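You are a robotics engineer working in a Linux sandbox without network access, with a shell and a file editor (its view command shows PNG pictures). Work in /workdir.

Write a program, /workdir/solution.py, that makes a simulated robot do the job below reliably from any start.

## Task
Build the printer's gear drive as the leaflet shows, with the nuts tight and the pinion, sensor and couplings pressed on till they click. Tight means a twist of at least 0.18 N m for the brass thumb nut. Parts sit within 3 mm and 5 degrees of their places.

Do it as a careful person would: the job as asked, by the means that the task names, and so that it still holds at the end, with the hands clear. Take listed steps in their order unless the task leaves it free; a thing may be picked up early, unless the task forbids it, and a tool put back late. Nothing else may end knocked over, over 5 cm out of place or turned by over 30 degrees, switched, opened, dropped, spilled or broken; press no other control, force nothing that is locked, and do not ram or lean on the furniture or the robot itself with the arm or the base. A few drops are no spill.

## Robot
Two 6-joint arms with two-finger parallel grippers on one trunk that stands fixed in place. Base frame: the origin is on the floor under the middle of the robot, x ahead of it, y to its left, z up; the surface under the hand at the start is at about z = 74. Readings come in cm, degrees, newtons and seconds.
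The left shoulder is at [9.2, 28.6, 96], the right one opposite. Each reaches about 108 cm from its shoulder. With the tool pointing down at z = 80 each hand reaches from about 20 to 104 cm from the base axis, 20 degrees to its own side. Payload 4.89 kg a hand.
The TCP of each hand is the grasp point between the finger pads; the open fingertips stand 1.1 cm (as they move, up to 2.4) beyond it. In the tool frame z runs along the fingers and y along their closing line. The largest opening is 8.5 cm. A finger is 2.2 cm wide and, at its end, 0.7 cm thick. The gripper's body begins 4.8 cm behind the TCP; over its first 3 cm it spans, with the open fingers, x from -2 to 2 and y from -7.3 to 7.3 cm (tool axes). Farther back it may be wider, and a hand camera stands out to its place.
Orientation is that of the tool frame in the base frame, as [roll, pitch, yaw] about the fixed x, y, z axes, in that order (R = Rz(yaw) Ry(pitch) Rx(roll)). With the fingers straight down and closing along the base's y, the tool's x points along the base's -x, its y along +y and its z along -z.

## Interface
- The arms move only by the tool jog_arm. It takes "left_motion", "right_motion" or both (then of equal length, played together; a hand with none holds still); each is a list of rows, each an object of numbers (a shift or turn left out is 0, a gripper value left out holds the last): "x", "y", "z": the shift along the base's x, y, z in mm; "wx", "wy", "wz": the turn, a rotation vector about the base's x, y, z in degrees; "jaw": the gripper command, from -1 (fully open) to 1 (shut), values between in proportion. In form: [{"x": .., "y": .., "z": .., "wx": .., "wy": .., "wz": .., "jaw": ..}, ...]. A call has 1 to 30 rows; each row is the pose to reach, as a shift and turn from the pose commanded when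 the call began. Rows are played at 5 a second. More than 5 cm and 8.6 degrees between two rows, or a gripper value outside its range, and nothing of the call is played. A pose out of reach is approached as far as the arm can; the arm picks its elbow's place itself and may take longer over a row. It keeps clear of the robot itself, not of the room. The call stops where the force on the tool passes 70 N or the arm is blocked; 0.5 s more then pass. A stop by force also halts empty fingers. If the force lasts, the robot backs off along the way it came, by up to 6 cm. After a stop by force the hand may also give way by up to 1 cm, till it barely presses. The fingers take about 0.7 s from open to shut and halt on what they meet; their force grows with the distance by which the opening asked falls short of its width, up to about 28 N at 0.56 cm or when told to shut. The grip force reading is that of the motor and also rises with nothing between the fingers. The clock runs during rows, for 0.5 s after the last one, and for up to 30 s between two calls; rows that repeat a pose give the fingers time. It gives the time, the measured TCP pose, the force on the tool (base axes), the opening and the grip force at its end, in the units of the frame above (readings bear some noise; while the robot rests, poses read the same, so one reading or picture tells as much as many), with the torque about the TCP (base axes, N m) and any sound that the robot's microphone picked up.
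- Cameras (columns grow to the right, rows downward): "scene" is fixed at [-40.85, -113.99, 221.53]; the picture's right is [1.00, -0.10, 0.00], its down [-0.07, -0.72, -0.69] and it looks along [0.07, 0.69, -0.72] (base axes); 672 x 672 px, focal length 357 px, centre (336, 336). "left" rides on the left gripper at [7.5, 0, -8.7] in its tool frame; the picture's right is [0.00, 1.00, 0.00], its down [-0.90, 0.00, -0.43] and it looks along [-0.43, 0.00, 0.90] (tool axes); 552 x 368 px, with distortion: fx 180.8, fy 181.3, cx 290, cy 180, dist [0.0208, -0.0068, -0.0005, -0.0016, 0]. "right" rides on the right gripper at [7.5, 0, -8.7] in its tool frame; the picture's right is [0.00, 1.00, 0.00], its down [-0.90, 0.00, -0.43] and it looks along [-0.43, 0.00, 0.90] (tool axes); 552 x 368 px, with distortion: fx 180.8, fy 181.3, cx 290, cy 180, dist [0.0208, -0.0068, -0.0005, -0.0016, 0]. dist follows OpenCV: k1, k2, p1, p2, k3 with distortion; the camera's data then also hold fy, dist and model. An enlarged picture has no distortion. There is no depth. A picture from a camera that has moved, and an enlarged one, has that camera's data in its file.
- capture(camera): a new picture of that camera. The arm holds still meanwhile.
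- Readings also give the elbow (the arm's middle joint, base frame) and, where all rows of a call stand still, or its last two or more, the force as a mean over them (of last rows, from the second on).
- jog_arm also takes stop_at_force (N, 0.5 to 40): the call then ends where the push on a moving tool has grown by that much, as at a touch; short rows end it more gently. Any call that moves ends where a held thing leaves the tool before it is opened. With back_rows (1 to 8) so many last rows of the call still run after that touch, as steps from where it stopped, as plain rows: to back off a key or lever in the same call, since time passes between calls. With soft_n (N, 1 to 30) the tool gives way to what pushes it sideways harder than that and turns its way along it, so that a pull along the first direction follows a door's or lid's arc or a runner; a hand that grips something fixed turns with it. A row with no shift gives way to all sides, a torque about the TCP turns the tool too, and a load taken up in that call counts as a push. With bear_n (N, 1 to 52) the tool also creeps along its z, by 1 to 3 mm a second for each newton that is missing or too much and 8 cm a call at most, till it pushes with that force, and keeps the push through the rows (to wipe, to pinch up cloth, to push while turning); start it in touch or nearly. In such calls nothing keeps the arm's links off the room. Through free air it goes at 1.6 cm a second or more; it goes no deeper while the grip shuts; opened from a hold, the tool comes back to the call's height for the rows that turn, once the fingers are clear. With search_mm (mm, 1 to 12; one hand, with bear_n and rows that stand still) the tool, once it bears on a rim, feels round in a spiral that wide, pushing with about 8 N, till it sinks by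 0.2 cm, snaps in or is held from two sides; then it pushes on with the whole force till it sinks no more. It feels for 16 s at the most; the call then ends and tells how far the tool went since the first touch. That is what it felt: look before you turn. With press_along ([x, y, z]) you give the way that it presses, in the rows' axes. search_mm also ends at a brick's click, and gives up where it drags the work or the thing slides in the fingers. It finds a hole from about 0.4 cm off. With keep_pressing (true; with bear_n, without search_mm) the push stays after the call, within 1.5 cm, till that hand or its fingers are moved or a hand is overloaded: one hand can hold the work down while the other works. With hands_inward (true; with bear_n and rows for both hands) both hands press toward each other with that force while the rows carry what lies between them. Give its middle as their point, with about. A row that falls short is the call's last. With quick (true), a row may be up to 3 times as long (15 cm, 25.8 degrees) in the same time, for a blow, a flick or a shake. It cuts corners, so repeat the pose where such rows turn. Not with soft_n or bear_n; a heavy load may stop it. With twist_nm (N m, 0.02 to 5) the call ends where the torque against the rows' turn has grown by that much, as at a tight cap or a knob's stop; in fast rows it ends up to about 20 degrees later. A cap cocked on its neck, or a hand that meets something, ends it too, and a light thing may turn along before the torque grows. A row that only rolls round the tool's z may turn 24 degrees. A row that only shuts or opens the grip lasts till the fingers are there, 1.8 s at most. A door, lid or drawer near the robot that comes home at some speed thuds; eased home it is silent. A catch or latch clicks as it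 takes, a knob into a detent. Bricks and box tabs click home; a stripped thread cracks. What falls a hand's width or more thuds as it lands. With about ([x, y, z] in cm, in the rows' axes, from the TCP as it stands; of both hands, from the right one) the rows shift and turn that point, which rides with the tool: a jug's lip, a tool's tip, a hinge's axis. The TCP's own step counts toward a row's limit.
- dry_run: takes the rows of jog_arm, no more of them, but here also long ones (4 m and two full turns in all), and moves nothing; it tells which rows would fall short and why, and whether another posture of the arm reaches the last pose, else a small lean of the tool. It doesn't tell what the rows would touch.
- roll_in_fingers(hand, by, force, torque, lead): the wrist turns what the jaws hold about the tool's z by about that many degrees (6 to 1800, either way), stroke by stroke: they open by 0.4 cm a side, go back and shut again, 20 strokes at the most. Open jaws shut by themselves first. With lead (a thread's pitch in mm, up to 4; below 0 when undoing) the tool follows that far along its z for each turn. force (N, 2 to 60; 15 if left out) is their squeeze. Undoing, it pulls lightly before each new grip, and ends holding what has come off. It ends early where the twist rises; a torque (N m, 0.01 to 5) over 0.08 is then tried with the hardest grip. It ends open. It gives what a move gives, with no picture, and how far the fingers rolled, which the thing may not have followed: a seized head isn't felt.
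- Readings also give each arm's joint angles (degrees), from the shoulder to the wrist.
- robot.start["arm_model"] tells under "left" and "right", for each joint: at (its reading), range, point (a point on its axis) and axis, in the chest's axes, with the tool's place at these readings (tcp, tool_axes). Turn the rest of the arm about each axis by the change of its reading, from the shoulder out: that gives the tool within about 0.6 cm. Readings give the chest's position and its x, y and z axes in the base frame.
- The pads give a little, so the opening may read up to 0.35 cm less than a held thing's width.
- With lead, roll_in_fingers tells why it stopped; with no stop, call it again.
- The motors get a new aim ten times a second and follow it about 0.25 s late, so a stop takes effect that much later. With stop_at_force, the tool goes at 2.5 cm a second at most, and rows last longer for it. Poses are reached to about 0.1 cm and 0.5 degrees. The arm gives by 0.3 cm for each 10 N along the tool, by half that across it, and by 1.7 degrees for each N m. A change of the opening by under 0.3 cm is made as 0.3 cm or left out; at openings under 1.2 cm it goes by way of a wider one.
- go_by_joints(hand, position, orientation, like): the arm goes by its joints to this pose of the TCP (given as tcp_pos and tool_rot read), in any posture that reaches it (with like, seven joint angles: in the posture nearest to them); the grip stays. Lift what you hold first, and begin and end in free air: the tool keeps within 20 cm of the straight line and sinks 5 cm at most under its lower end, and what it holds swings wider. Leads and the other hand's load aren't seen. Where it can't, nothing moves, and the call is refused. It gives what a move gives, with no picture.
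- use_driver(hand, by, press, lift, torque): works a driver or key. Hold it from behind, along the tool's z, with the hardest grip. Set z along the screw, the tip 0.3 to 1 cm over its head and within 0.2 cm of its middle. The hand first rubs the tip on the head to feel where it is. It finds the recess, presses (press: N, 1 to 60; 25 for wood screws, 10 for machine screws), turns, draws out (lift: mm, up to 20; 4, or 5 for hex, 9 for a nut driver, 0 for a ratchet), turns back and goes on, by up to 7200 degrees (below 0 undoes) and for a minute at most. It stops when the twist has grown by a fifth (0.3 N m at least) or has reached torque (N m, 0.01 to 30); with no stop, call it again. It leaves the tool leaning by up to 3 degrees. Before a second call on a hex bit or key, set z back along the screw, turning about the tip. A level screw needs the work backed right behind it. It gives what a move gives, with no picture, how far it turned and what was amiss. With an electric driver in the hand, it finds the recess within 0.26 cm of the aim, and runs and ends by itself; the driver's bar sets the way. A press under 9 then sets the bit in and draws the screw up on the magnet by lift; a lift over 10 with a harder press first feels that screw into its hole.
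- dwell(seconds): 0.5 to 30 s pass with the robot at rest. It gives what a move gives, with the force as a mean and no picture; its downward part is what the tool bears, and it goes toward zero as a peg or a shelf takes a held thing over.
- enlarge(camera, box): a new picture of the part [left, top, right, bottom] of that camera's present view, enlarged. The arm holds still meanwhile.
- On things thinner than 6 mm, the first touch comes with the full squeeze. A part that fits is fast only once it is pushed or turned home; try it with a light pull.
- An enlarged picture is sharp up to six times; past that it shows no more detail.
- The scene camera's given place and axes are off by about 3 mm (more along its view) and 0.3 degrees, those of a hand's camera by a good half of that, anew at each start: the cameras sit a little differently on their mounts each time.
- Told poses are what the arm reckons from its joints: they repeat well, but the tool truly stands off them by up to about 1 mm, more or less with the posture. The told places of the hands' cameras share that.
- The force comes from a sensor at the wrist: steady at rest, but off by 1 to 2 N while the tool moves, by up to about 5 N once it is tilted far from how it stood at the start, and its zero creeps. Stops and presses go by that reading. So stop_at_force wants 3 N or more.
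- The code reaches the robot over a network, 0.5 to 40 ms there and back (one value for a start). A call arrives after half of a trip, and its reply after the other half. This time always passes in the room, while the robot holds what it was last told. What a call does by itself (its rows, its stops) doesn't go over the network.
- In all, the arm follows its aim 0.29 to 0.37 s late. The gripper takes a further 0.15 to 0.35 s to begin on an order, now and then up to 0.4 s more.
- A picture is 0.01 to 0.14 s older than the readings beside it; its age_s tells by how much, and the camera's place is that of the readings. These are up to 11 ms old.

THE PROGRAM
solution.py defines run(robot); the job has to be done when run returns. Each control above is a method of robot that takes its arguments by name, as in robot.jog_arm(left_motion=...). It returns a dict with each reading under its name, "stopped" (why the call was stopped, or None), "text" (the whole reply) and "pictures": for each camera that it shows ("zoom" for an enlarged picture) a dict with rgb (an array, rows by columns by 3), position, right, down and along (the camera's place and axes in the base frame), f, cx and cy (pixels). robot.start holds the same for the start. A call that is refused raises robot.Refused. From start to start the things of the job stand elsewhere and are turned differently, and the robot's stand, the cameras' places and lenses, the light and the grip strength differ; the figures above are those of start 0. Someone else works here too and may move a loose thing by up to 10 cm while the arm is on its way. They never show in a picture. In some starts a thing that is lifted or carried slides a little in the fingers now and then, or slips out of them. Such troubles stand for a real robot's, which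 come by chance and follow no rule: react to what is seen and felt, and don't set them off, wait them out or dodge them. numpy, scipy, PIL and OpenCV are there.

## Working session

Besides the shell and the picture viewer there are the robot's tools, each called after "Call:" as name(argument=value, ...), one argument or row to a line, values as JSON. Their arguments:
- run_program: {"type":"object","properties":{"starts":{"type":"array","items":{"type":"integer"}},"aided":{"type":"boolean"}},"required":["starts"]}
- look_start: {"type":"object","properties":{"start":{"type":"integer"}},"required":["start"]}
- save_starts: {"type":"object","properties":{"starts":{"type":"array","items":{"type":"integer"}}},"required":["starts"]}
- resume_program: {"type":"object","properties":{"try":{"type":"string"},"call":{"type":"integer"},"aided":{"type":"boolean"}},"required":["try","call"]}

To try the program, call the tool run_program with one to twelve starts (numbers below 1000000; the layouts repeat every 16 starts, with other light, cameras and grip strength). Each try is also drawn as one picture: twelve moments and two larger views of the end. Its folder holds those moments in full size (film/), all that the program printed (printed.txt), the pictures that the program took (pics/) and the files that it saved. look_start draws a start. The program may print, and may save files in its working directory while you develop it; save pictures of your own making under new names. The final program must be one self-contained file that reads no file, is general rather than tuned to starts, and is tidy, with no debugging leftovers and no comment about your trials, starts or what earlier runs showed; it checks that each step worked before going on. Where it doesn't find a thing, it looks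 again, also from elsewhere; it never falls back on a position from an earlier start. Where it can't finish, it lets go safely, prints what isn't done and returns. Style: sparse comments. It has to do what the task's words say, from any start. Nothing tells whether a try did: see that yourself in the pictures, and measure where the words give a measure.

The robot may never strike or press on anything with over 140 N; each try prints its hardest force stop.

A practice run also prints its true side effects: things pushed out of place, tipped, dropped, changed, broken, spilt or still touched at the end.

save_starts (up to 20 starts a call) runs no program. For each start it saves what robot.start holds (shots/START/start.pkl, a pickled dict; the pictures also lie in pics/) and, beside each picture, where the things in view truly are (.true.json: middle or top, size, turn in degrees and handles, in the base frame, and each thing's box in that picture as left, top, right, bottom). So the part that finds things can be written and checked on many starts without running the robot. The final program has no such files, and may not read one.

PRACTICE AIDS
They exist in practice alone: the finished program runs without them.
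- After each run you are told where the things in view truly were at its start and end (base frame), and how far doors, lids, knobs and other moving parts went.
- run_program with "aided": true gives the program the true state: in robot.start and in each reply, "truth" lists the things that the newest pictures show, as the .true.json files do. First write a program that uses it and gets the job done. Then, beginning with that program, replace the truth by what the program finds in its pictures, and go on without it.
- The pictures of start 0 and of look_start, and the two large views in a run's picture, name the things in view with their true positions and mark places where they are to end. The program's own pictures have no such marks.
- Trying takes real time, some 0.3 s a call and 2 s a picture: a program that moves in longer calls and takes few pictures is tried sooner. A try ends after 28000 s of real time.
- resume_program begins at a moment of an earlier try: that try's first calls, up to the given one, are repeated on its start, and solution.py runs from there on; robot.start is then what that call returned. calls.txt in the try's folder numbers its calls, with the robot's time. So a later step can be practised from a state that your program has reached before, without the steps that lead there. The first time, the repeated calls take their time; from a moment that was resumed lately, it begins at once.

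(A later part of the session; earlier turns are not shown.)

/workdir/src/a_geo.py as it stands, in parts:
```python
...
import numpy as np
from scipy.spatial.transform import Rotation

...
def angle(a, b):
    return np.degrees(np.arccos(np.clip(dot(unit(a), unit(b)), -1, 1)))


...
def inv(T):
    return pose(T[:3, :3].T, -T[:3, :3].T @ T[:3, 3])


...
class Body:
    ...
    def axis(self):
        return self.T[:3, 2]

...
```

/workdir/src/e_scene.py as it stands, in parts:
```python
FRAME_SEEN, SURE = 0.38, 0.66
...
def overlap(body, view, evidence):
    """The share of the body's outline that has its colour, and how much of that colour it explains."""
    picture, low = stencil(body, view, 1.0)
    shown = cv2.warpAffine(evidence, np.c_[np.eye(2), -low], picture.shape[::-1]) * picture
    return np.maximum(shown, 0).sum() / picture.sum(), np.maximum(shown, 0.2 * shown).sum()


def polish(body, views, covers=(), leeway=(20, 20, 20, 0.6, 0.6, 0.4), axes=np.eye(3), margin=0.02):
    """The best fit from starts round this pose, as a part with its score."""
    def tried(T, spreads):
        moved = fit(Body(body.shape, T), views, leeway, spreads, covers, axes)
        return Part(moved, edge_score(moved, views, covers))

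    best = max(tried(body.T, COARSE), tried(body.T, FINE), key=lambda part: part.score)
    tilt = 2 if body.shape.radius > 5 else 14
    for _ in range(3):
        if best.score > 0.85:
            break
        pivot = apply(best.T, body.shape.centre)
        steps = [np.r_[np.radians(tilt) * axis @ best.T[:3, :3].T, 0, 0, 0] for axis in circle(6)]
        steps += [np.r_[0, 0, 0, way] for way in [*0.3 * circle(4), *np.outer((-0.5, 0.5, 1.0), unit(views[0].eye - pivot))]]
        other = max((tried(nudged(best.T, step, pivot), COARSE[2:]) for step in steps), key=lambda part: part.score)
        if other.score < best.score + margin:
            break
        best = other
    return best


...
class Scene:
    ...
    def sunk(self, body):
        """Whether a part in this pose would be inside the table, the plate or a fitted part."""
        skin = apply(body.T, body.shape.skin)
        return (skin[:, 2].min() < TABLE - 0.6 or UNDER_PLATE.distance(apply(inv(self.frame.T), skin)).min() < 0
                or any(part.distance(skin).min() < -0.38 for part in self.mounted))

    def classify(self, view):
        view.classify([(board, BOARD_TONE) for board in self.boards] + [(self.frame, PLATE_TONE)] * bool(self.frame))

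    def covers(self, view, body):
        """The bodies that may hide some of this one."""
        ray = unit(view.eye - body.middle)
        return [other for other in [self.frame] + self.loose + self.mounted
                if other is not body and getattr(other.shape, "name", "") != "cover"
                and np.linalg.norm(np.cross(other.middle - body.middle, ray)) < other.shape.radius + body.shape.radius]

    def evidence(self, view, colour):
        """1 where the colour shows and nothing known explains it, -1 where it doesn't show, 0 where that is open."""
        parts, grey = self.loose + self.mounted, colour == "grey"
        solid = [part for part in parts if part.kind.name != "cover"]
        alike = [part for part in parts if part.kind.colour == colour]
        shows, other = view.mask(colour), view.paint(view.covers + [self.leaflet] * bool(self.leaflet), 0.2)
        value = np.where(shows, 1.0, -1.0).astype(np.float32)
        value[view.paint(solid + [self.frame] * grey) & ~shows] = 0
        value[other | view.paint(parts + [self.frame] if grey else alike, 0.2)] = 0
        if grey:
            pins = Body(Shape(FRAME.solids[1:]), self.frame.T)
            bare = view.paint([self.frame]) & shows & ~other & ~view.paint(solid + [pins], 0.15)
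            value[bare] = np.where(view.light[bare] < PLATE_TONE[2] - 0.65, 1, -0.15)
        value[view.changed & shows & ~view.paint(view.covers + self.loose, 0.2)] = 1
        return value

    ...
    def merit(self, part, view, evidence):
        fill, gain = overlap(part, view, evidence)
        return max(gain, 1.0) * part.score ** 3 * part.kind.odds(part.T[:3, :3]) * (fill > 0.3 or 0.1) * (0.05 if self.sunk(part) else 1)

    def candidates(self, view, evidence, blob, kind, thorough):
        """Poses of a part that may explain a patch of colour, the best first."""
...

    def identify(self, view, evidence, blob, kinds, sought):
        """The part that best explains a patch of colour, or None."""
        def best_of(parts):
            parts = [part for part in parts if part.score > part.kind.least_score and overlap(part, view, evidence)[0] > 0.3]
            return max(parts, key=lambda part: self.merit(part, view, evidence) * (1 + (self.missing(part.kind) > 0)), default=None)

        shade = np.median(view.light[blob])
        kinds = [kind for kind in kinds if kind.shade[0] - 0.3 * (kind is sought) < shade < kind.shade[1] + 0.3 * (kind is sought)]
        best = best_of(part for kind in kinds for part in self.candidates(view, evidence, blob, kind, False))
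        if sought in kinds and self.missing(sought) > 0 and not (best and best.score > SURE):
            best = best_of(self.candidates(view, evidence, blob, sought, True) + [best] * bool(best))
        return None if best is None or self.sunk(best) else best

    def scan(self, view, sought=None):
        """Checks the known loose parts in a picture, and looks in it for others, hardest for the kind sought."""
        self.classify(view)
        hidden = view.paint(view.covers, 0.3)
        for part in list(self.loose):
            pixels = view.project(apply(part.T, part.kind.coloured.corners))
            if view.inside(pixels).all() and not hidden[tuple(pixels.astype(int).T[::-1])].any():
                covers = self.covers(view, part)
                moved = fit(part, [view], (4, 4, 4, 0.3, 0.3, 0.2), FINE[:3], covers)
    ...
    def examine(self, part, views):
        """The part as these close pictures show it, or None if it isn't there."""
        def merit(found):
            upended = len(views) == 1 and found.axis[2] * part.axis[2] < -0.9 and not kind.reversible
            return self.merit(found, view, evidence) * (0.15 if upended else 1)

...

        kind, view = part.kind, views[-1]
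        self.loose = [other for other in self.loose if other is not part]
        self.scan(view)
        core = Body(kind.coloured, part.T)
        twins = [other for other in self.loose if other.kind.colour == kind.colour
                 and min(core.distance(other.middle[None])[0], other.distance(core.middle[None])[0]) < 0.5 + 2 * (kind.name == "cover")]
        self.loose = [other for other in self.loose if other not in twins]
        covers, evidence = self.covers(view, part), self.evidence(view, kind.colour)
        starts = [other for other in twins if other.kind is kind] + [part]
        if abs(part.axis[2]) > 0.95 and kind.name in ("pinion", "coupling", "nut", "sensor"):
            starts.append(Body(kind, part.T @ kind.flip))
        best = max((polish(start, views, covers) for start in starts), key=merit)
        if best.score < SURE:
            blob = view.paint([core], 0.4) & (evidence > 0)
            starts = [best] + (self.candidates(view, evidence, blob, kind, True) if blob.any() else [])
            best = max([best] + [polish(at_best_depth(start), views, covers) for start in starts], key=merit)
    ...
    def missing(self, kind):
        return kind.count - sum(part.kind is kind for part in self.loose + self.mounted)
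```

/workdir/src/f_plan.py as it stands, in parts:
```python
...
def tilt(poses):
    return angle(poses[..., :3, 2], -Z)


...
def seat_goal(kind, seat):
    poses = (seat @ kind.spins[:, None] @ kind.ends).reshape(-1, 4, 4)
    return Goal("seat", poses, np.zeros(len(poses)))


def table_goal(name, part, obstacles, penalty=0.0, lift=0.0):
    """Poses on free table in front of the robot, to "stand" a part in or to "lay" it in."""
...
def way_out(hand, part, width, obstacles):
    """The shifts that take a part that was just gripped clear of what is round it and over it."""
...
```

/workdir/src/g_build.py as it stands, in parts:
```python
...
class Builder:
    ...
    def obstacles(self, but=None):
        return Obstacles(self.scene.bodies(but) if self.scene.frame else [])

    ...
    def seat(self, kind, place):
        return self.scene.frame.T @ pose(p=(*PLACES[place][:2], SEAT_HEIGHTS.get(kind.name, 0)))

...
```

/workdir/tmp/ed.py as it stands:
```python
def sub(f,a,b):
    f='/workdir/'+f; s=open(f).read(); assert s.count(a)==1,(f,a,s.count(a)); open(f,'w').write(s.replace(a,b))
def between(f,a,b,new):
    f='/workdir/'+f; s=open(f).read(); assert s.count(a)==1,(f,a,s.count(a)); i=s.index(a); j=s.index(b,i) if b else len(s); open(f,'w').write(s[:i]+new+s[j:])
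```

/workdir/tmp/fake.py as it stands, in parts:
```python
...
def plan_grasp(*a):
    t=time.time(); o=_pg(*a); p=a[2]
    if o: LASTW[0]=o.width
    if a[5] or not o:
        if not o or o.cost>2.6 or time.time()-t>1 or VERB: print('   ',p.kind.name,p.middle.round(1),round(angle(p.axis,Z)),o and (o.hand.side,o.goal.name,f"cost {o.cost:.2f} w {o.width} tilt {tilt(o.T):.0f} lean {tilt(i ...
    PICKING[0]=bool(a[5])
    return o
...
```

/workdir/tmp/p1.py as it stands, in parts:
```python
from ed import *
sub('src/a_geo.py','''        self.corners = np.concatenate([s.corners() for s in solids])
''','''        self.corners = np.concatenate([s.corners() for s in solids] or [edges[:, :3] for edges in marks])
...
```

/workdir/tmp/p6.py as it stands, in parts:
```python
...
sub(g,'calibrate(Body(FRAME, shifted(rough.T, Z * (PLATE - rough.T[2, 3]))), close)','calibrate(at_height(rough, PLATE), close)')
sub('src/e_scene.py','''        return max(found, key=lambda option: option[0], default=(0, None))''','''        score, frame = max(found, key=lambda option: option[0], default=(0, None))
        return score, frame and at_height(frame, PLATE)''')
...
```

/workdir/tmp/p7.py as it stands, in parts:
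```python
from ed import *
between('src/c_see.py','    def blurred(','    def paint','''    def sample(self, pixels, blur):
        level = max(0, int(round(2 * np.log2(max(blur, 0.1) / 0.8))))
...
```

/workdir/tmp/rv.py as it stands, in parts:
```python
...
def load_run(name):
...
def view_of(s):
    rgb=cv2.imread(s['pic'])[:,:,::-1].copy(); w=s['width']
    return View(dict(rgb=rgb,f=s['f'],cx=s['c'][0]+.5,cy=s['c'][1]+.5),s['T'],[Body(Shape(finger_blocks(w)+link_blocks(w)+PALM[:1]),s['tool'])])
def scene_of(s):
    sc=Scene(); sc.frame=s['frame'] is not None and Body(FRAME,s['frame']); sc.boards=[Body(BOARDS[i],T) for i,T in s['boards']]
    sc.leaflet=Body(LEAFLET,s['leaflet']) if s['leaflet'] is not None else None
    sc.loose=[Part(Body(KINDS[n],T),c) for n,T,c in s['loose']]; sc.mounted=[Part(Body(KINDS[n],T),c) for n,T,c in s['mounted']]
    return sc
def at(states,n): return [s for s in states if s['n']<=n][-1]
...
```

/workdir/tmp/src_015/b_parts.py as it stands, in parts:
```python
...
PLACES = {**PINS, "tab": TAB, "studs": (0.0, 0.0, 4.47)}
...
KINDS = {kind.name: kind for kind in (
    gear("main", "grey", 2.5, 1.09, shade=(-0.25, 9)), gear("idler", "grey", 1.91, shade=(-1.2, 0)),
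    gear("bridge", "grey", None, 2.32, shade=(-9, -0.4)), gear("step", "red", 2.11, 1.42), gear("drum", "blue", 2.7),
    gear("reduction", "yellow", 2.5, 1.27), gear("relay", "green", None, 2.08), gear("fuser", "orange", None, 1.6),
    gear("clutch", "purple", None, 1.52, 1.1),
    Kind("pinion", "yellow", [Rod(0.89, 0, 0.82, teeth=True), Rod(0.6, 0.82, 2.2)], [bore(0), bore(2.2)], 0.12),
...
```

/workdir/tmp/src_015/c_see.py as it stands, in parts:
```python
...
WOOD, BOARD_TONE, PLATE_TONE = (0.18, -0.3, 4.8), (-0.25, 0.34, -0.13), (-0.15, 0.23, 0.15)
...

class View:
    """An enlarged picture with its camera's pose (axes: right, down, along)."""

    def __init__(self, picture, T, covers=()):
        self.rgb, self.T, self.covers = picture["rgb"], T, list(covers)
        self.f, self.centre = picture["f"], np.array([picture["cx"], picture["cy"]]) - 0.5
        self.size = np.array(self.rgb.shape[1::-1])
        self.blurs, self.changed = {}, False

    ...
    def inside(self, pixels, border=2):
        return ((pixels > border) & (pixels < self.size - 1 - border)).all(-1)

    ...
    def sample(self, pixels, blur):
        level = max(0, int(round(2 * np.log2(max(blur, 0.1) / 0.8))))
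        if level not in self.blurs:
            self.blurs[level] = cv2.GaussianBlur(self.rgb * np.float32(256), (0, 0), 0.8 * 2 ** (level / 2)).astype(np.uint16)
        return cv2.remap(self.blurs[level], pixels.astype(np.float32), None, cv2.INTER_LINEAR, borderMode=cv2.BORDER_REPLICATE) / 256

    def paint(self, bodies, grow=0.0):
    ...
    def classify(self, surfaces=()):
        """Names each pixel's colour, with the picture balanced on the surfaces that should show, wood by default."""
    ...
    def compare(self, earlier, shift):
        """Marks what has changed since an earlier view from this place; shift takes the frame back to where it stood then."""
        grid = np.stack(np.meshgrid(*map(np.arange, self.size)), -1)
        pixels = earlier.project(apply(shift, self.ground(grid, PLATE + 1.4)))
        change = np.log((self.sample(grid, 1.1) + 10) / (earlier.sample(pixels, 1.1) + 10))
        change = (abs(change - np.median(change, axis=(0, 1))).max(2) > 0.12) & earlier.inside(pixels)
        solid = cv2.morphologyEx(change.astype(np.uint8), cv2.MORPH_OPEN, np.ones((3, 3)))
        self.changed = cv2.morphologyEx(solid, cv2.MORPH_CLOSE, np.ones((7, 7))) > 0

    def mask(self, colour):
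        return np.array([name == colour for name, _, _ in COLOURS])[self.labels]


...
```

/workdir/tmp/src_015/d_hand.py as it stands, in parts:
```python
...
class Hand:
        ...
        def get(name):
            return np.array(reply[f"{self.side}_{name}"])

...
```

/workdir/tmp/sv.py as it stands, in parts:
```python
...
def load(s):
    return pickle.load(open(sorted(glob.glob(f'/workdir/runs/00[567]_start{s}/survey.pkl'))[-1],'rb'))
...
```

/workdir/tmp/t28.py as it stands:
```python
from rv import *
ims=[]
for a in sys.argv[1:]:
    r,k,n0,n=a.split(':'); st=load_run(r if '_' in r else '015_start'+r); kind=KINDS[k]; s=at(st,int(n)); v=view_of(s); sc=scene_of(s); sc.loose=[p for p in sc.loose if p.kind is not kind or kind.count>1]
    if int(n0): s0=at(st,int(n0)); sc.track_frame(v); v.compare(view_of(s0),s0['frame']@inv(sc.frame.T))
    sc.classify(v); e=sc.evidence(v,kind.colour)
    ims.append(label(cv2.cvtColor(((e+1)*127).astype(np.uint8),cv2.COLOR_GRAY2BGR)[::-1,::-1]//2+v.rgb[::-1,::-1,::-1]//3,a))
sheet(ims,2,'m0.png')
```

View /workdir/tmp/m0.png

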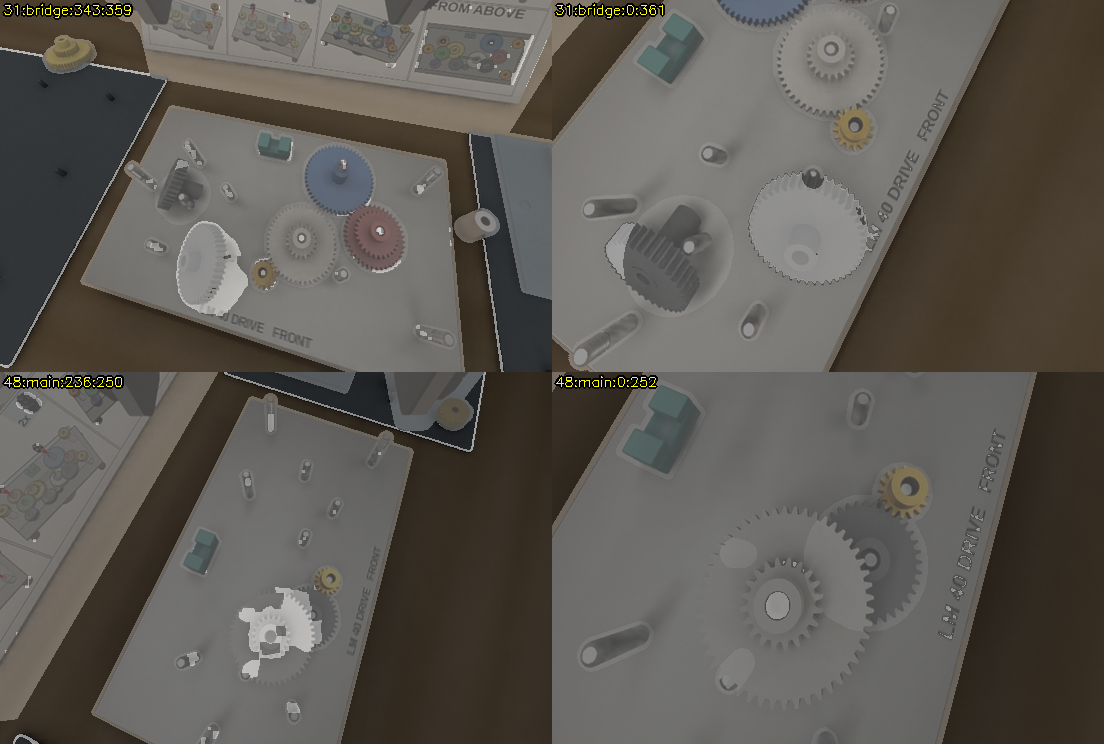

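```bash
cd /workdir/tmp; python3 - <<'E'
from ed import *
between('src/c_see.py','        change = np.log((self.sample','    def mask(self','''        now, then = (np.log(picture + 10).astype(np.float32) for picture in (self.sample(grid, 1.1), earlier.sample(pixels, 1.1)))
        now -= np.median(now - then, axis=(0, 1))
        change = np.maximum(now - cv2.dilate(then, disc(1.5)), cv2.erode(then, disc(1.5)) - now).max(2)
        change = cv2.GaussianBlur(np.clip(change, 0, 0.12) * earlier.inside(pixels), (0, 0), 2) > 0.035
        self.changed = binary_fill_holes(cv2.morphologyEx(change.astype(np.uint8), cv2.MORPH_CLOSE, disc(6)))

''')
sub('src/c_see.py','class View:','''def disc(radius):
    return cv2.getStructuringElement(cv2.MORPH_ELLIPSE, (2 * int(radius + 0.5) + 1,) * 2)


class View:''')
sub('src/a_geo.py','from scipy.spatial','from scipy.ndimage import binary_fill_holes\nfrom scipy.spatial')
E
cat > t29.py <<'E'
from rv import *
for r in sorted(glob.glob('/workdir/runs/015*')):
    st=load_run(os.path.basename(r)); out=[]
    ss=[s for s in st if s['span']==25 and any(m[0]=='bridge' for m in s['mounted']) and len(s['mounted'])<13 and not s['load']][:3]
    for s in ss:
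        v=view_of(s); sc=scene_of(s); sc.classify(v); P={p.kind.name:p for p in sc.mounted}
        bare=v.paint([sc.frame])&~v.paint(sc.mounted,.3)
        out.append([np.percentile(v.light[m],q).round(2).tolist() if m.any() else 0 for m,q in [(bare,(10,50))]+[(v.paint([P[k]]),(30,70)) for k in ('idler','bridge','main') if k in P]])
    print(r[-2:],out[::2])
E
python3 t29.py; python3 t28.py 31:bridge:343:359 31:idler:140:262 48:main:236:250 48:sleeve:725:745
```

```text
19 [[[0.03, 0.27], [-0.32, -0.23], [-0.66, -0.58], [-0.02, 0.24]], [[-0.02, 0.14], [-0.53, -0.41], [-0.7, -0.6], [-0.19, 0.15]]]
20 [[[0.02, 0.27], [-0.33, -0.23], [-0.67, -0.57], [-0.0, 0.24]], [[0.01, 0.2], [-0.5, -0.38], [-0.71, -0.64], [-0.16, 0.15]]]
21 [[[0.02, 0.19], [-0.43, -0.32], [-0.75, -0.7], [-0.09, 0.17]], [[-0.0, 0.14], [-0.51, -0.39], [-0.69, -0.6], [-0.19, 0.18]]]
22 [[[0.04, 0.26], [-0.33, -0.24], [-0.64, -0.57], [0.0, 0.24]], [[0.03, 0.26], [-0.33, -0.23], [-0.64, -0.57], [0.01, 0.24]]]
23 [[[0.04, 0.26], [-0.33, -0.24], [-0.65, -0.58], [0.01, 0.25]], [[0.01, 0.2], [-0.5, -0.37], [-0.7, -0.64], [-0.16, 0.17]]]
25 []
26 [[[-0.04, 0.27], [-0.28, -0.18], [-0.7, -0.59], [-0.15, 0.3]], [[-0.05, 0.23], [-0.38, -0.21], [-0.7, -0.59], [-0.16, 0.3]]]
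27 [[[-0.04, 0.22], [-0.43, -0.33], [-0.81, -0.73], [-0.04, 0.18]], [[0.02, 0.21], [-0.48, -0.33], [-0.66, -0.61], [-0.11, 0.18]]]
30 [[[-0.09, 0.26], [-0.44, -0.33], [-0.87, -0.76], [-0.13, 0.23]], [[-0.04, 0.18], [-0.48, -0.35], [-0.71, -0.61], [-0.19, 0.26]]]
31 []
45 []
48 []
```

View /workdir/tmp/m0.png

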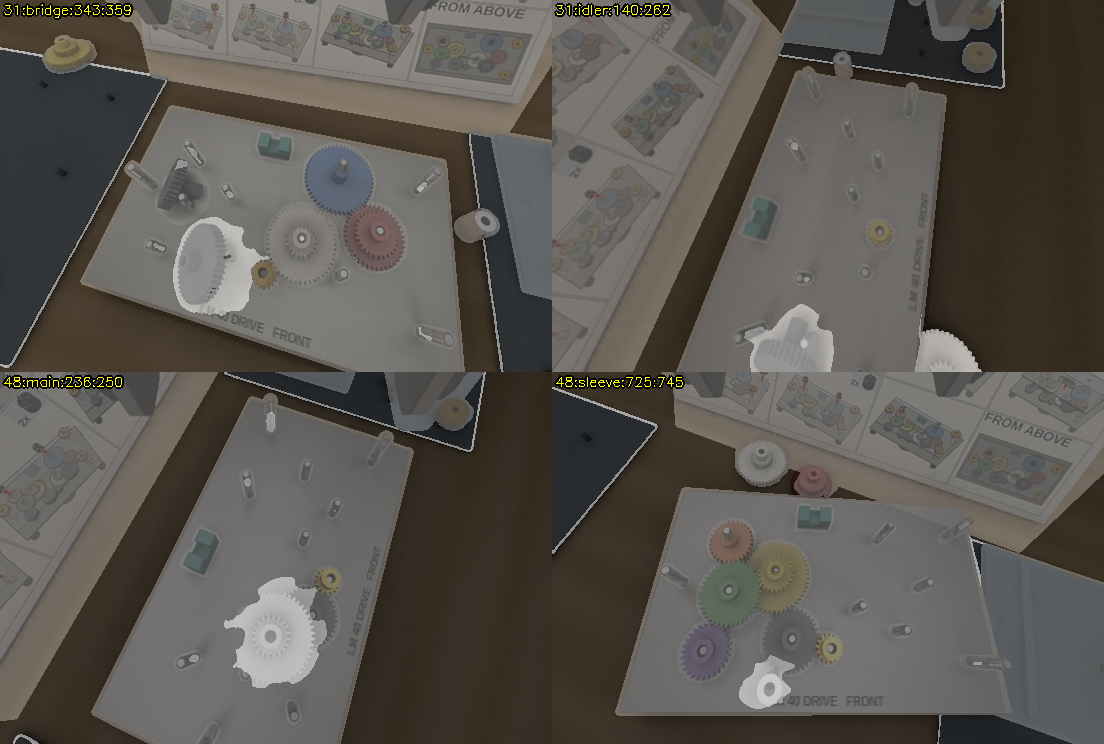

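```bash
cd /workdir/tmp; python3 - <<'E'
from ed import *
sub('src/e_scene.py','np.where(view.light[bare] < PLATE_TONE[2] - 0.65, 1, -0.15)','np.where(view.light[bare] < -0.2, 1, -0.15)')
sub('src/e_scene.py','bare = view.paint([self.frame]) & shows','bare = view.plate & shows')
sub('src/e_scene.py','''[(self.frame, PLATE_TONE)] * bool(self.frame))
''','''[(self.frame, PLATE_TONE)] * bool(self.frame))
        view.plate = view.paint([self.frame] * bool(self.frame))
''')
sub('src/e_scene.py','''def polish(''','''def shadowless(view, evidence, kind):
    """The evidence without what is too light, on the plate, for a dark part."""
    return np.where(view.plate & (evidence != 0) & (view.light > min(kind.shade[1], 0.4 * kind.shade[1] - 0.15)), np.float32(-1), evidence)


def polish(''')
between('src/e_scene.py','    def identify(self','    def scan(self','''    def identify(self, view, evidence, blob, kinds, sought):
        """The part that best explains a patch of colour, or None."""
        def best_of(parts):
            parts = [part for part in parts if part.score > part.kind.least_score and overlap(part, view, maps[part.kind])[0] > 0.3]
            return max(parts, key=lambda part: self.merit(part, view, maps[part.kind]) * (1 + (self.missing(part.kind) > 0)), default=None)

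        shade = np.median(view.light[blob])
        maps = {kind: shadowless(view, evidence, kind) for kind in kinds
                if kind.shade[0] - 0.4 * (kind is sought) < shade < kind.shade[1] + 0.4 * (kind is sought)}
        best = best_of(part for kind in maps for part in self.candidates(view, maps[kind], blob, kind, False))
        if sought in maps and self.missing(sought) > 0 and not (best and best.score > SURE):
            best = best_of(self.candidates(view, maps[sought], blob, sought, True) + [best] * bool(best))
        return None if best is None or self.sunk(best) else best

''')
sub('src/e_scene.py','self.covers(view, part), self.evidence(view, kind.colour)','self.covers(view, part), shadowless(view, self.evidence(view, kind.colour), kind)')
E
python3 t27.py 31:idler:140:262 31:bridge:343:359:361 31:bridge:0:0:361 48:main:236:250:252 48:sleeve:725:745:747 31:main:140:262:264 31:sleeve:666:710
```

```text
31:idler:140:262 | ['idler [81.85, 6.19, 78.35] t136 s0.77', 'idler [73.12, 4.81, 78.34] t2 s0.66', 'sleeve [85.03, -16.41, 75.39] t1 s0.66'] | 14s
31:bridge:343:359:361 | ['bridge [77.76, 2.88, 78.9] t43 s0.85'] | bridge [77.75, 2.93, 78.86] t43 s0.88 | 8s
31:bridge:0:0:361 | bridge [77.75, 2.93, 78.85] t43 s0.88 | 5s
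48:main:236:250:252 | ['main [80.29, 13.23, 80.24] t13 s0.64'] | main [80.36, 13.16, 81.28] t10 s0.67 | 13s
48:sleeve:725:745:747 | ['sleeve [77.92, 5.08, 78.4] t0 s0.94'] | sleeve [77.95, 5.12, 78.44] t0 s0.95 | 3s
31:main:140:262:264 | ['main [82.35, 6.28, 80.46] t133 s0.66', 'sleeve [73.66, 3.64, 80.2] t94 s0.67', 'sleeve [85.03, -16.41, 75.39] t1 s0.66'] | None | 15s
31:sleeve:666:710 | ['reduction [86.21, 12.17, 76.42] t33 s0.46', 'bridge [77.7, 2.91, 78.89] t43 s0.85', 'idler [81.53, 6.77, 78.78] t13 s0.49', 'sleeve [81.13, 2.64, 79.77] t45 s0.50'] | 12s
```

View /workdir/tmp/m0.png

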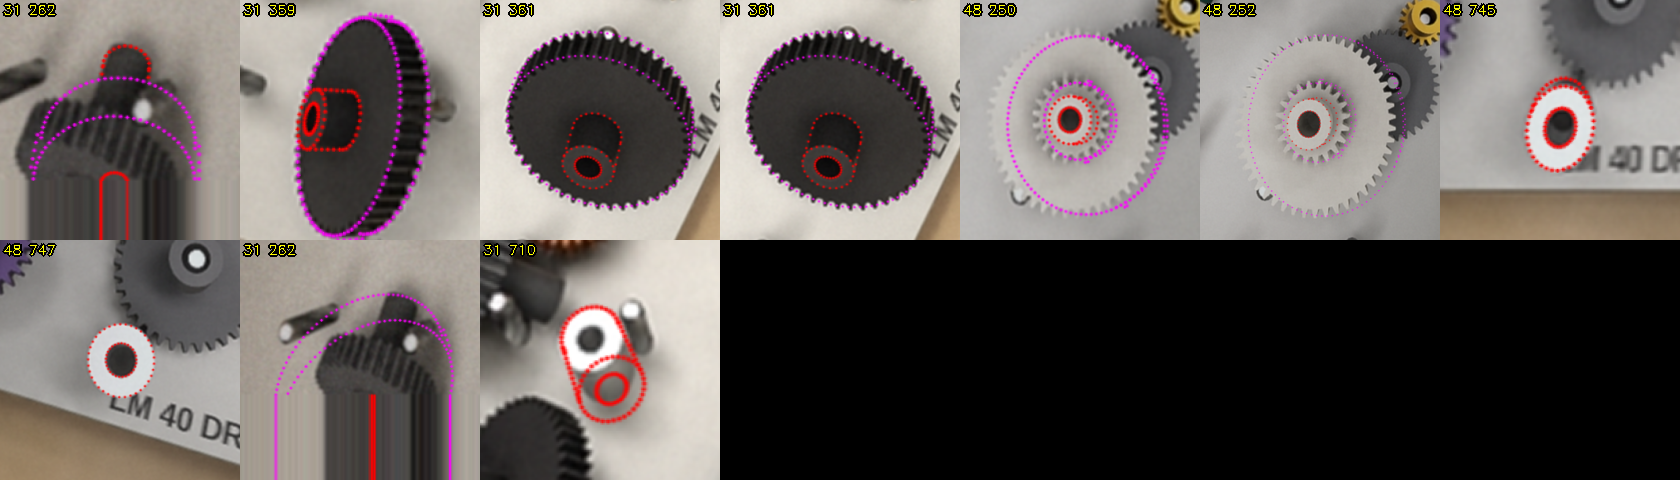

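```bash
cd /workdir/tmp; sed -n 1,25p fake.py | cut -c1-220; cat > t30.py <<'E'
"""plan on recorded states: RUN:kind:n1[:n2]"""
from rv import *
import time,types
start=pickle.load(open(sorted(glob.glob('/workdir/shots/*/start.pkl'))[0],'rb'))
for a in sys.argv[1:]:
    r,k,*ns=a.split(':'); st=load_run(r if '_' in r else '015_start'+r); kind=KINDS[k]; s=at(st,int(ns[0])); sc=scene_of(s)
    b=Builder(types.SimpleNamespace(start=start)); b.scene=sc; b.hand=b.left if s['side']=='left' else b.right; b.hand.T=s['tool']
    p=min([p for p in sc.loose if p.kind is kind],key=lambda p:np.linalg.norm(p.middle-s['point'])); vs=[]
    for n in ns: vs.append(view_of(at(st,int(n)))); p=p and sc.examine(p,vs)
    if not p: print(a,'gone'); continue
    sc.loose=[q for q in sc.loose if q is p or q.score>.55]
    ob=b.obstacles(p); t=time.time()
    place=k if k in PLACES else {'sensor':'tab','cover':'studs','coupling':'drum'}.get(k,'left stud')
    goals=[seat_goal(kind,b.seat(kind,place)),table_goal('stand',p,ob,4)]+[table_goal('lay',p,ob,7.7)]*int(p.axis[2]<.8)
    o=plan_grasp(b.hands,b.hand,p,goals,ob)
    print(a,np.round(p.middle,2),f't{angle(p.axis,Z):.0f} s{p.score:.2f}',o and (o.hand.side,o.goal.name,f"cost {o.cost:.2f} w {o.width} tilt {tilt(o.T):.0f} lean {tilt(inv(o.rel)):.0f} face {abs(o.rel[1,2])>.9}"),f'{time.time()-t:.1f}s')
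    if o:
        o.hand.T=o.T; t=time.time(); print('    way',np.round(way_out(o.hand,p,o.width,ob),1).tolist(),f'{time.time()-t:.1f}s')
E
python3 t30.py 48:step:353 31:bridge:361 48:bridge:387:389 48:drum:297:299 48:drum:281:284 31:relay:524 48:reduction:516:518 21:coupling:485:487 23:sensor:43
```

```text
"""Offline logic test: perfect perception, kinematic robot."""
from dev import *
import time,sys
scenes=pickle.load(open('/workdir/tmp/scenes.pkl','rb'))
class Fake:
    class Refused(Exception): pass
    def __init__(self,s):
        self.start=pickle.load(open(f'/workdir/shots/{s}/start.pkl','rb')); self.r=dict(self.start); self.rows=0; self.worst=9
    def jog_arm(self,**k):
        side='left' if 'left_motion' in k else 'right'; rows=k[side+'_motion']; h=B.left if side=='left' else B.right
        assert 1<=len(rows)<=30; prev=np.zeros(6); Ts=[]
        for r in rows:
            v=np.array([r[a] for a in('x','y','z','wx','wy','wz')]); assert np.linalg.norm((v-prev)[:3])<=50
            R=Rotation.from_rotvec(v[3:],degrees=True); assert (R*Rotation.from_rotvec(prev[3:],degrees=True).inv()).magnitude()<np.radians(8.6); prev=v
            Ts.append(pose(R.as_matrix()@h.T[:3,:3],h.T[:3,3]+v[:3]/10))
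        T=Ts[-1]; self.rows+=len(rows)+2.5
        if 'search_mm' in k: T=T.copy(); T[2,3]-=(T@B.rel)[2,3]-77-SEAT_HEIGHTS.get(B.load.name,0)-(2.7 if (T@B.rel)[2,2]<0 else 0)-(.1 if (T@B.rel)[2,2]<0 and B.load.name=='sleeve' else 0)
        g=B.obstacles().clearance(h,np.array(Ts),B.held_width if B.load else min(h.width,LASTW[0]))
        if g.min()<0.0 and not PICKING[0]: print('      COLL',g.min().round(2),Ts[g.argmin()][:3,3])
        self.r[side+'_tcp_pos']=T[:3,3]; self.r[side+'_tool_rot']=Rotation.from_matrix(T[:3,:3]).as_euler('xyz',degrees=True)
        if 'jaw' in rows[-1]: self.r[side+'_width']=(1-rows[-1]['jaw'])*4.27 or LASTW[0]
        PICKING[0]='stop_at_force' in k or PICKING[0] and not B.load
        self.r['text']='heard: snap' if k.get('bear_n',0)>(25 if POKE else 10) else ''; self.r['stopped']=None; return dict(self.r)
    def roll_in_fingers(self,**k): return dict(self.r,stopped='torque asked')
LASTW=[1.2]; PICKING=[False]
48:step:353 [84.56  9.29 78.57] t122 s0.77 None 0.6s
31:bridge:361 [77.75  2.93 78.85] t43 s0.88 ('left', 'seat', 'cost 2.29 w 1.2 tilt 43 lean 0 face False') 0.6s
    way [[0.0, 0.0, 4.0]] 0.0s
48:bridge:387:389 [74.03 16.37 75.35] t0 s0.81 ('left', 'seat', 'cost 1.66 w 1.2 tilt 0 lean 0 face False') 0.4s
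    way [[-1.9, 0.5, 0.2], [-1.9, 0.5, 4.0]] 0.8s
48:drum:297:299 [61.95 -0.18 75.38] t135 s0.86 ('left', 'lay', 'cost 11.91 w 5.1 tilt 60 lean 75 face False') 0.5s
    way [[0.0, 0.0, 4.0]] 0.0s
48:drum:281:284 [84.13 11.51 79.91] t61 s0.80 ('right', 'stand', 'cost 7.05 w 1.2 tilt 29 lean 52 face False') 0.5s
    way [[0.0, 0.0, 4.0]] 0.0s
31:relay:524 [80.3  10.99 74.87] t29 s0.45 None 9.5s
48:reduction:516:518 [83.48  8.68 78.55] t131 s0.82 ('left', 'lay', 'cost 12.30 w 4.7 tilt 44 lean 90 face False') 0.5s
    way [[-1.1, -2.6, 2.8]] 1.3s
21:coupling:485:487 [ 71.71 -45.29  74.89] t90 s0.69 ('right', 'stand', 'cost 9.05 w 1.8 tilt 60 lean 30 face False') 1.6s
    way [[0.0, 0.0, 4.0]] 0.0s
23:sensor:43 [ 73.   -34.45  74.7 ] t90 s0.65 ('right', 'stand', 'cost 8.67 w 2.6 tilt 45 lean 45 face False') 0.9s
    way [[0.0, 0.0, 4.0]] 0.5s
```

```bash
cd /workdir && ls && wc -l src/*.py && cat build.sh
```

```text
__pycache__
build.sh
pics
runs
shots
solution.py
src
start0
tmp
  212 src/a_geo.py
  104 src/b_parts.py
  180 src/c_see.py
  136 src/d_hand.py
  353 src/e_scene.py
  229 src/f_plan.py
  410 src/g_build.py
 1624 total
#!/bin/bash
# ./build.sh -> final; ./build.sh tmp/debug.py [more.py] -> with hooks
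cd /workdir; cat src/[a-y]_*.py "$@" > solution.py; python3 -m py_compile solution.py && wc -l solution.py
```

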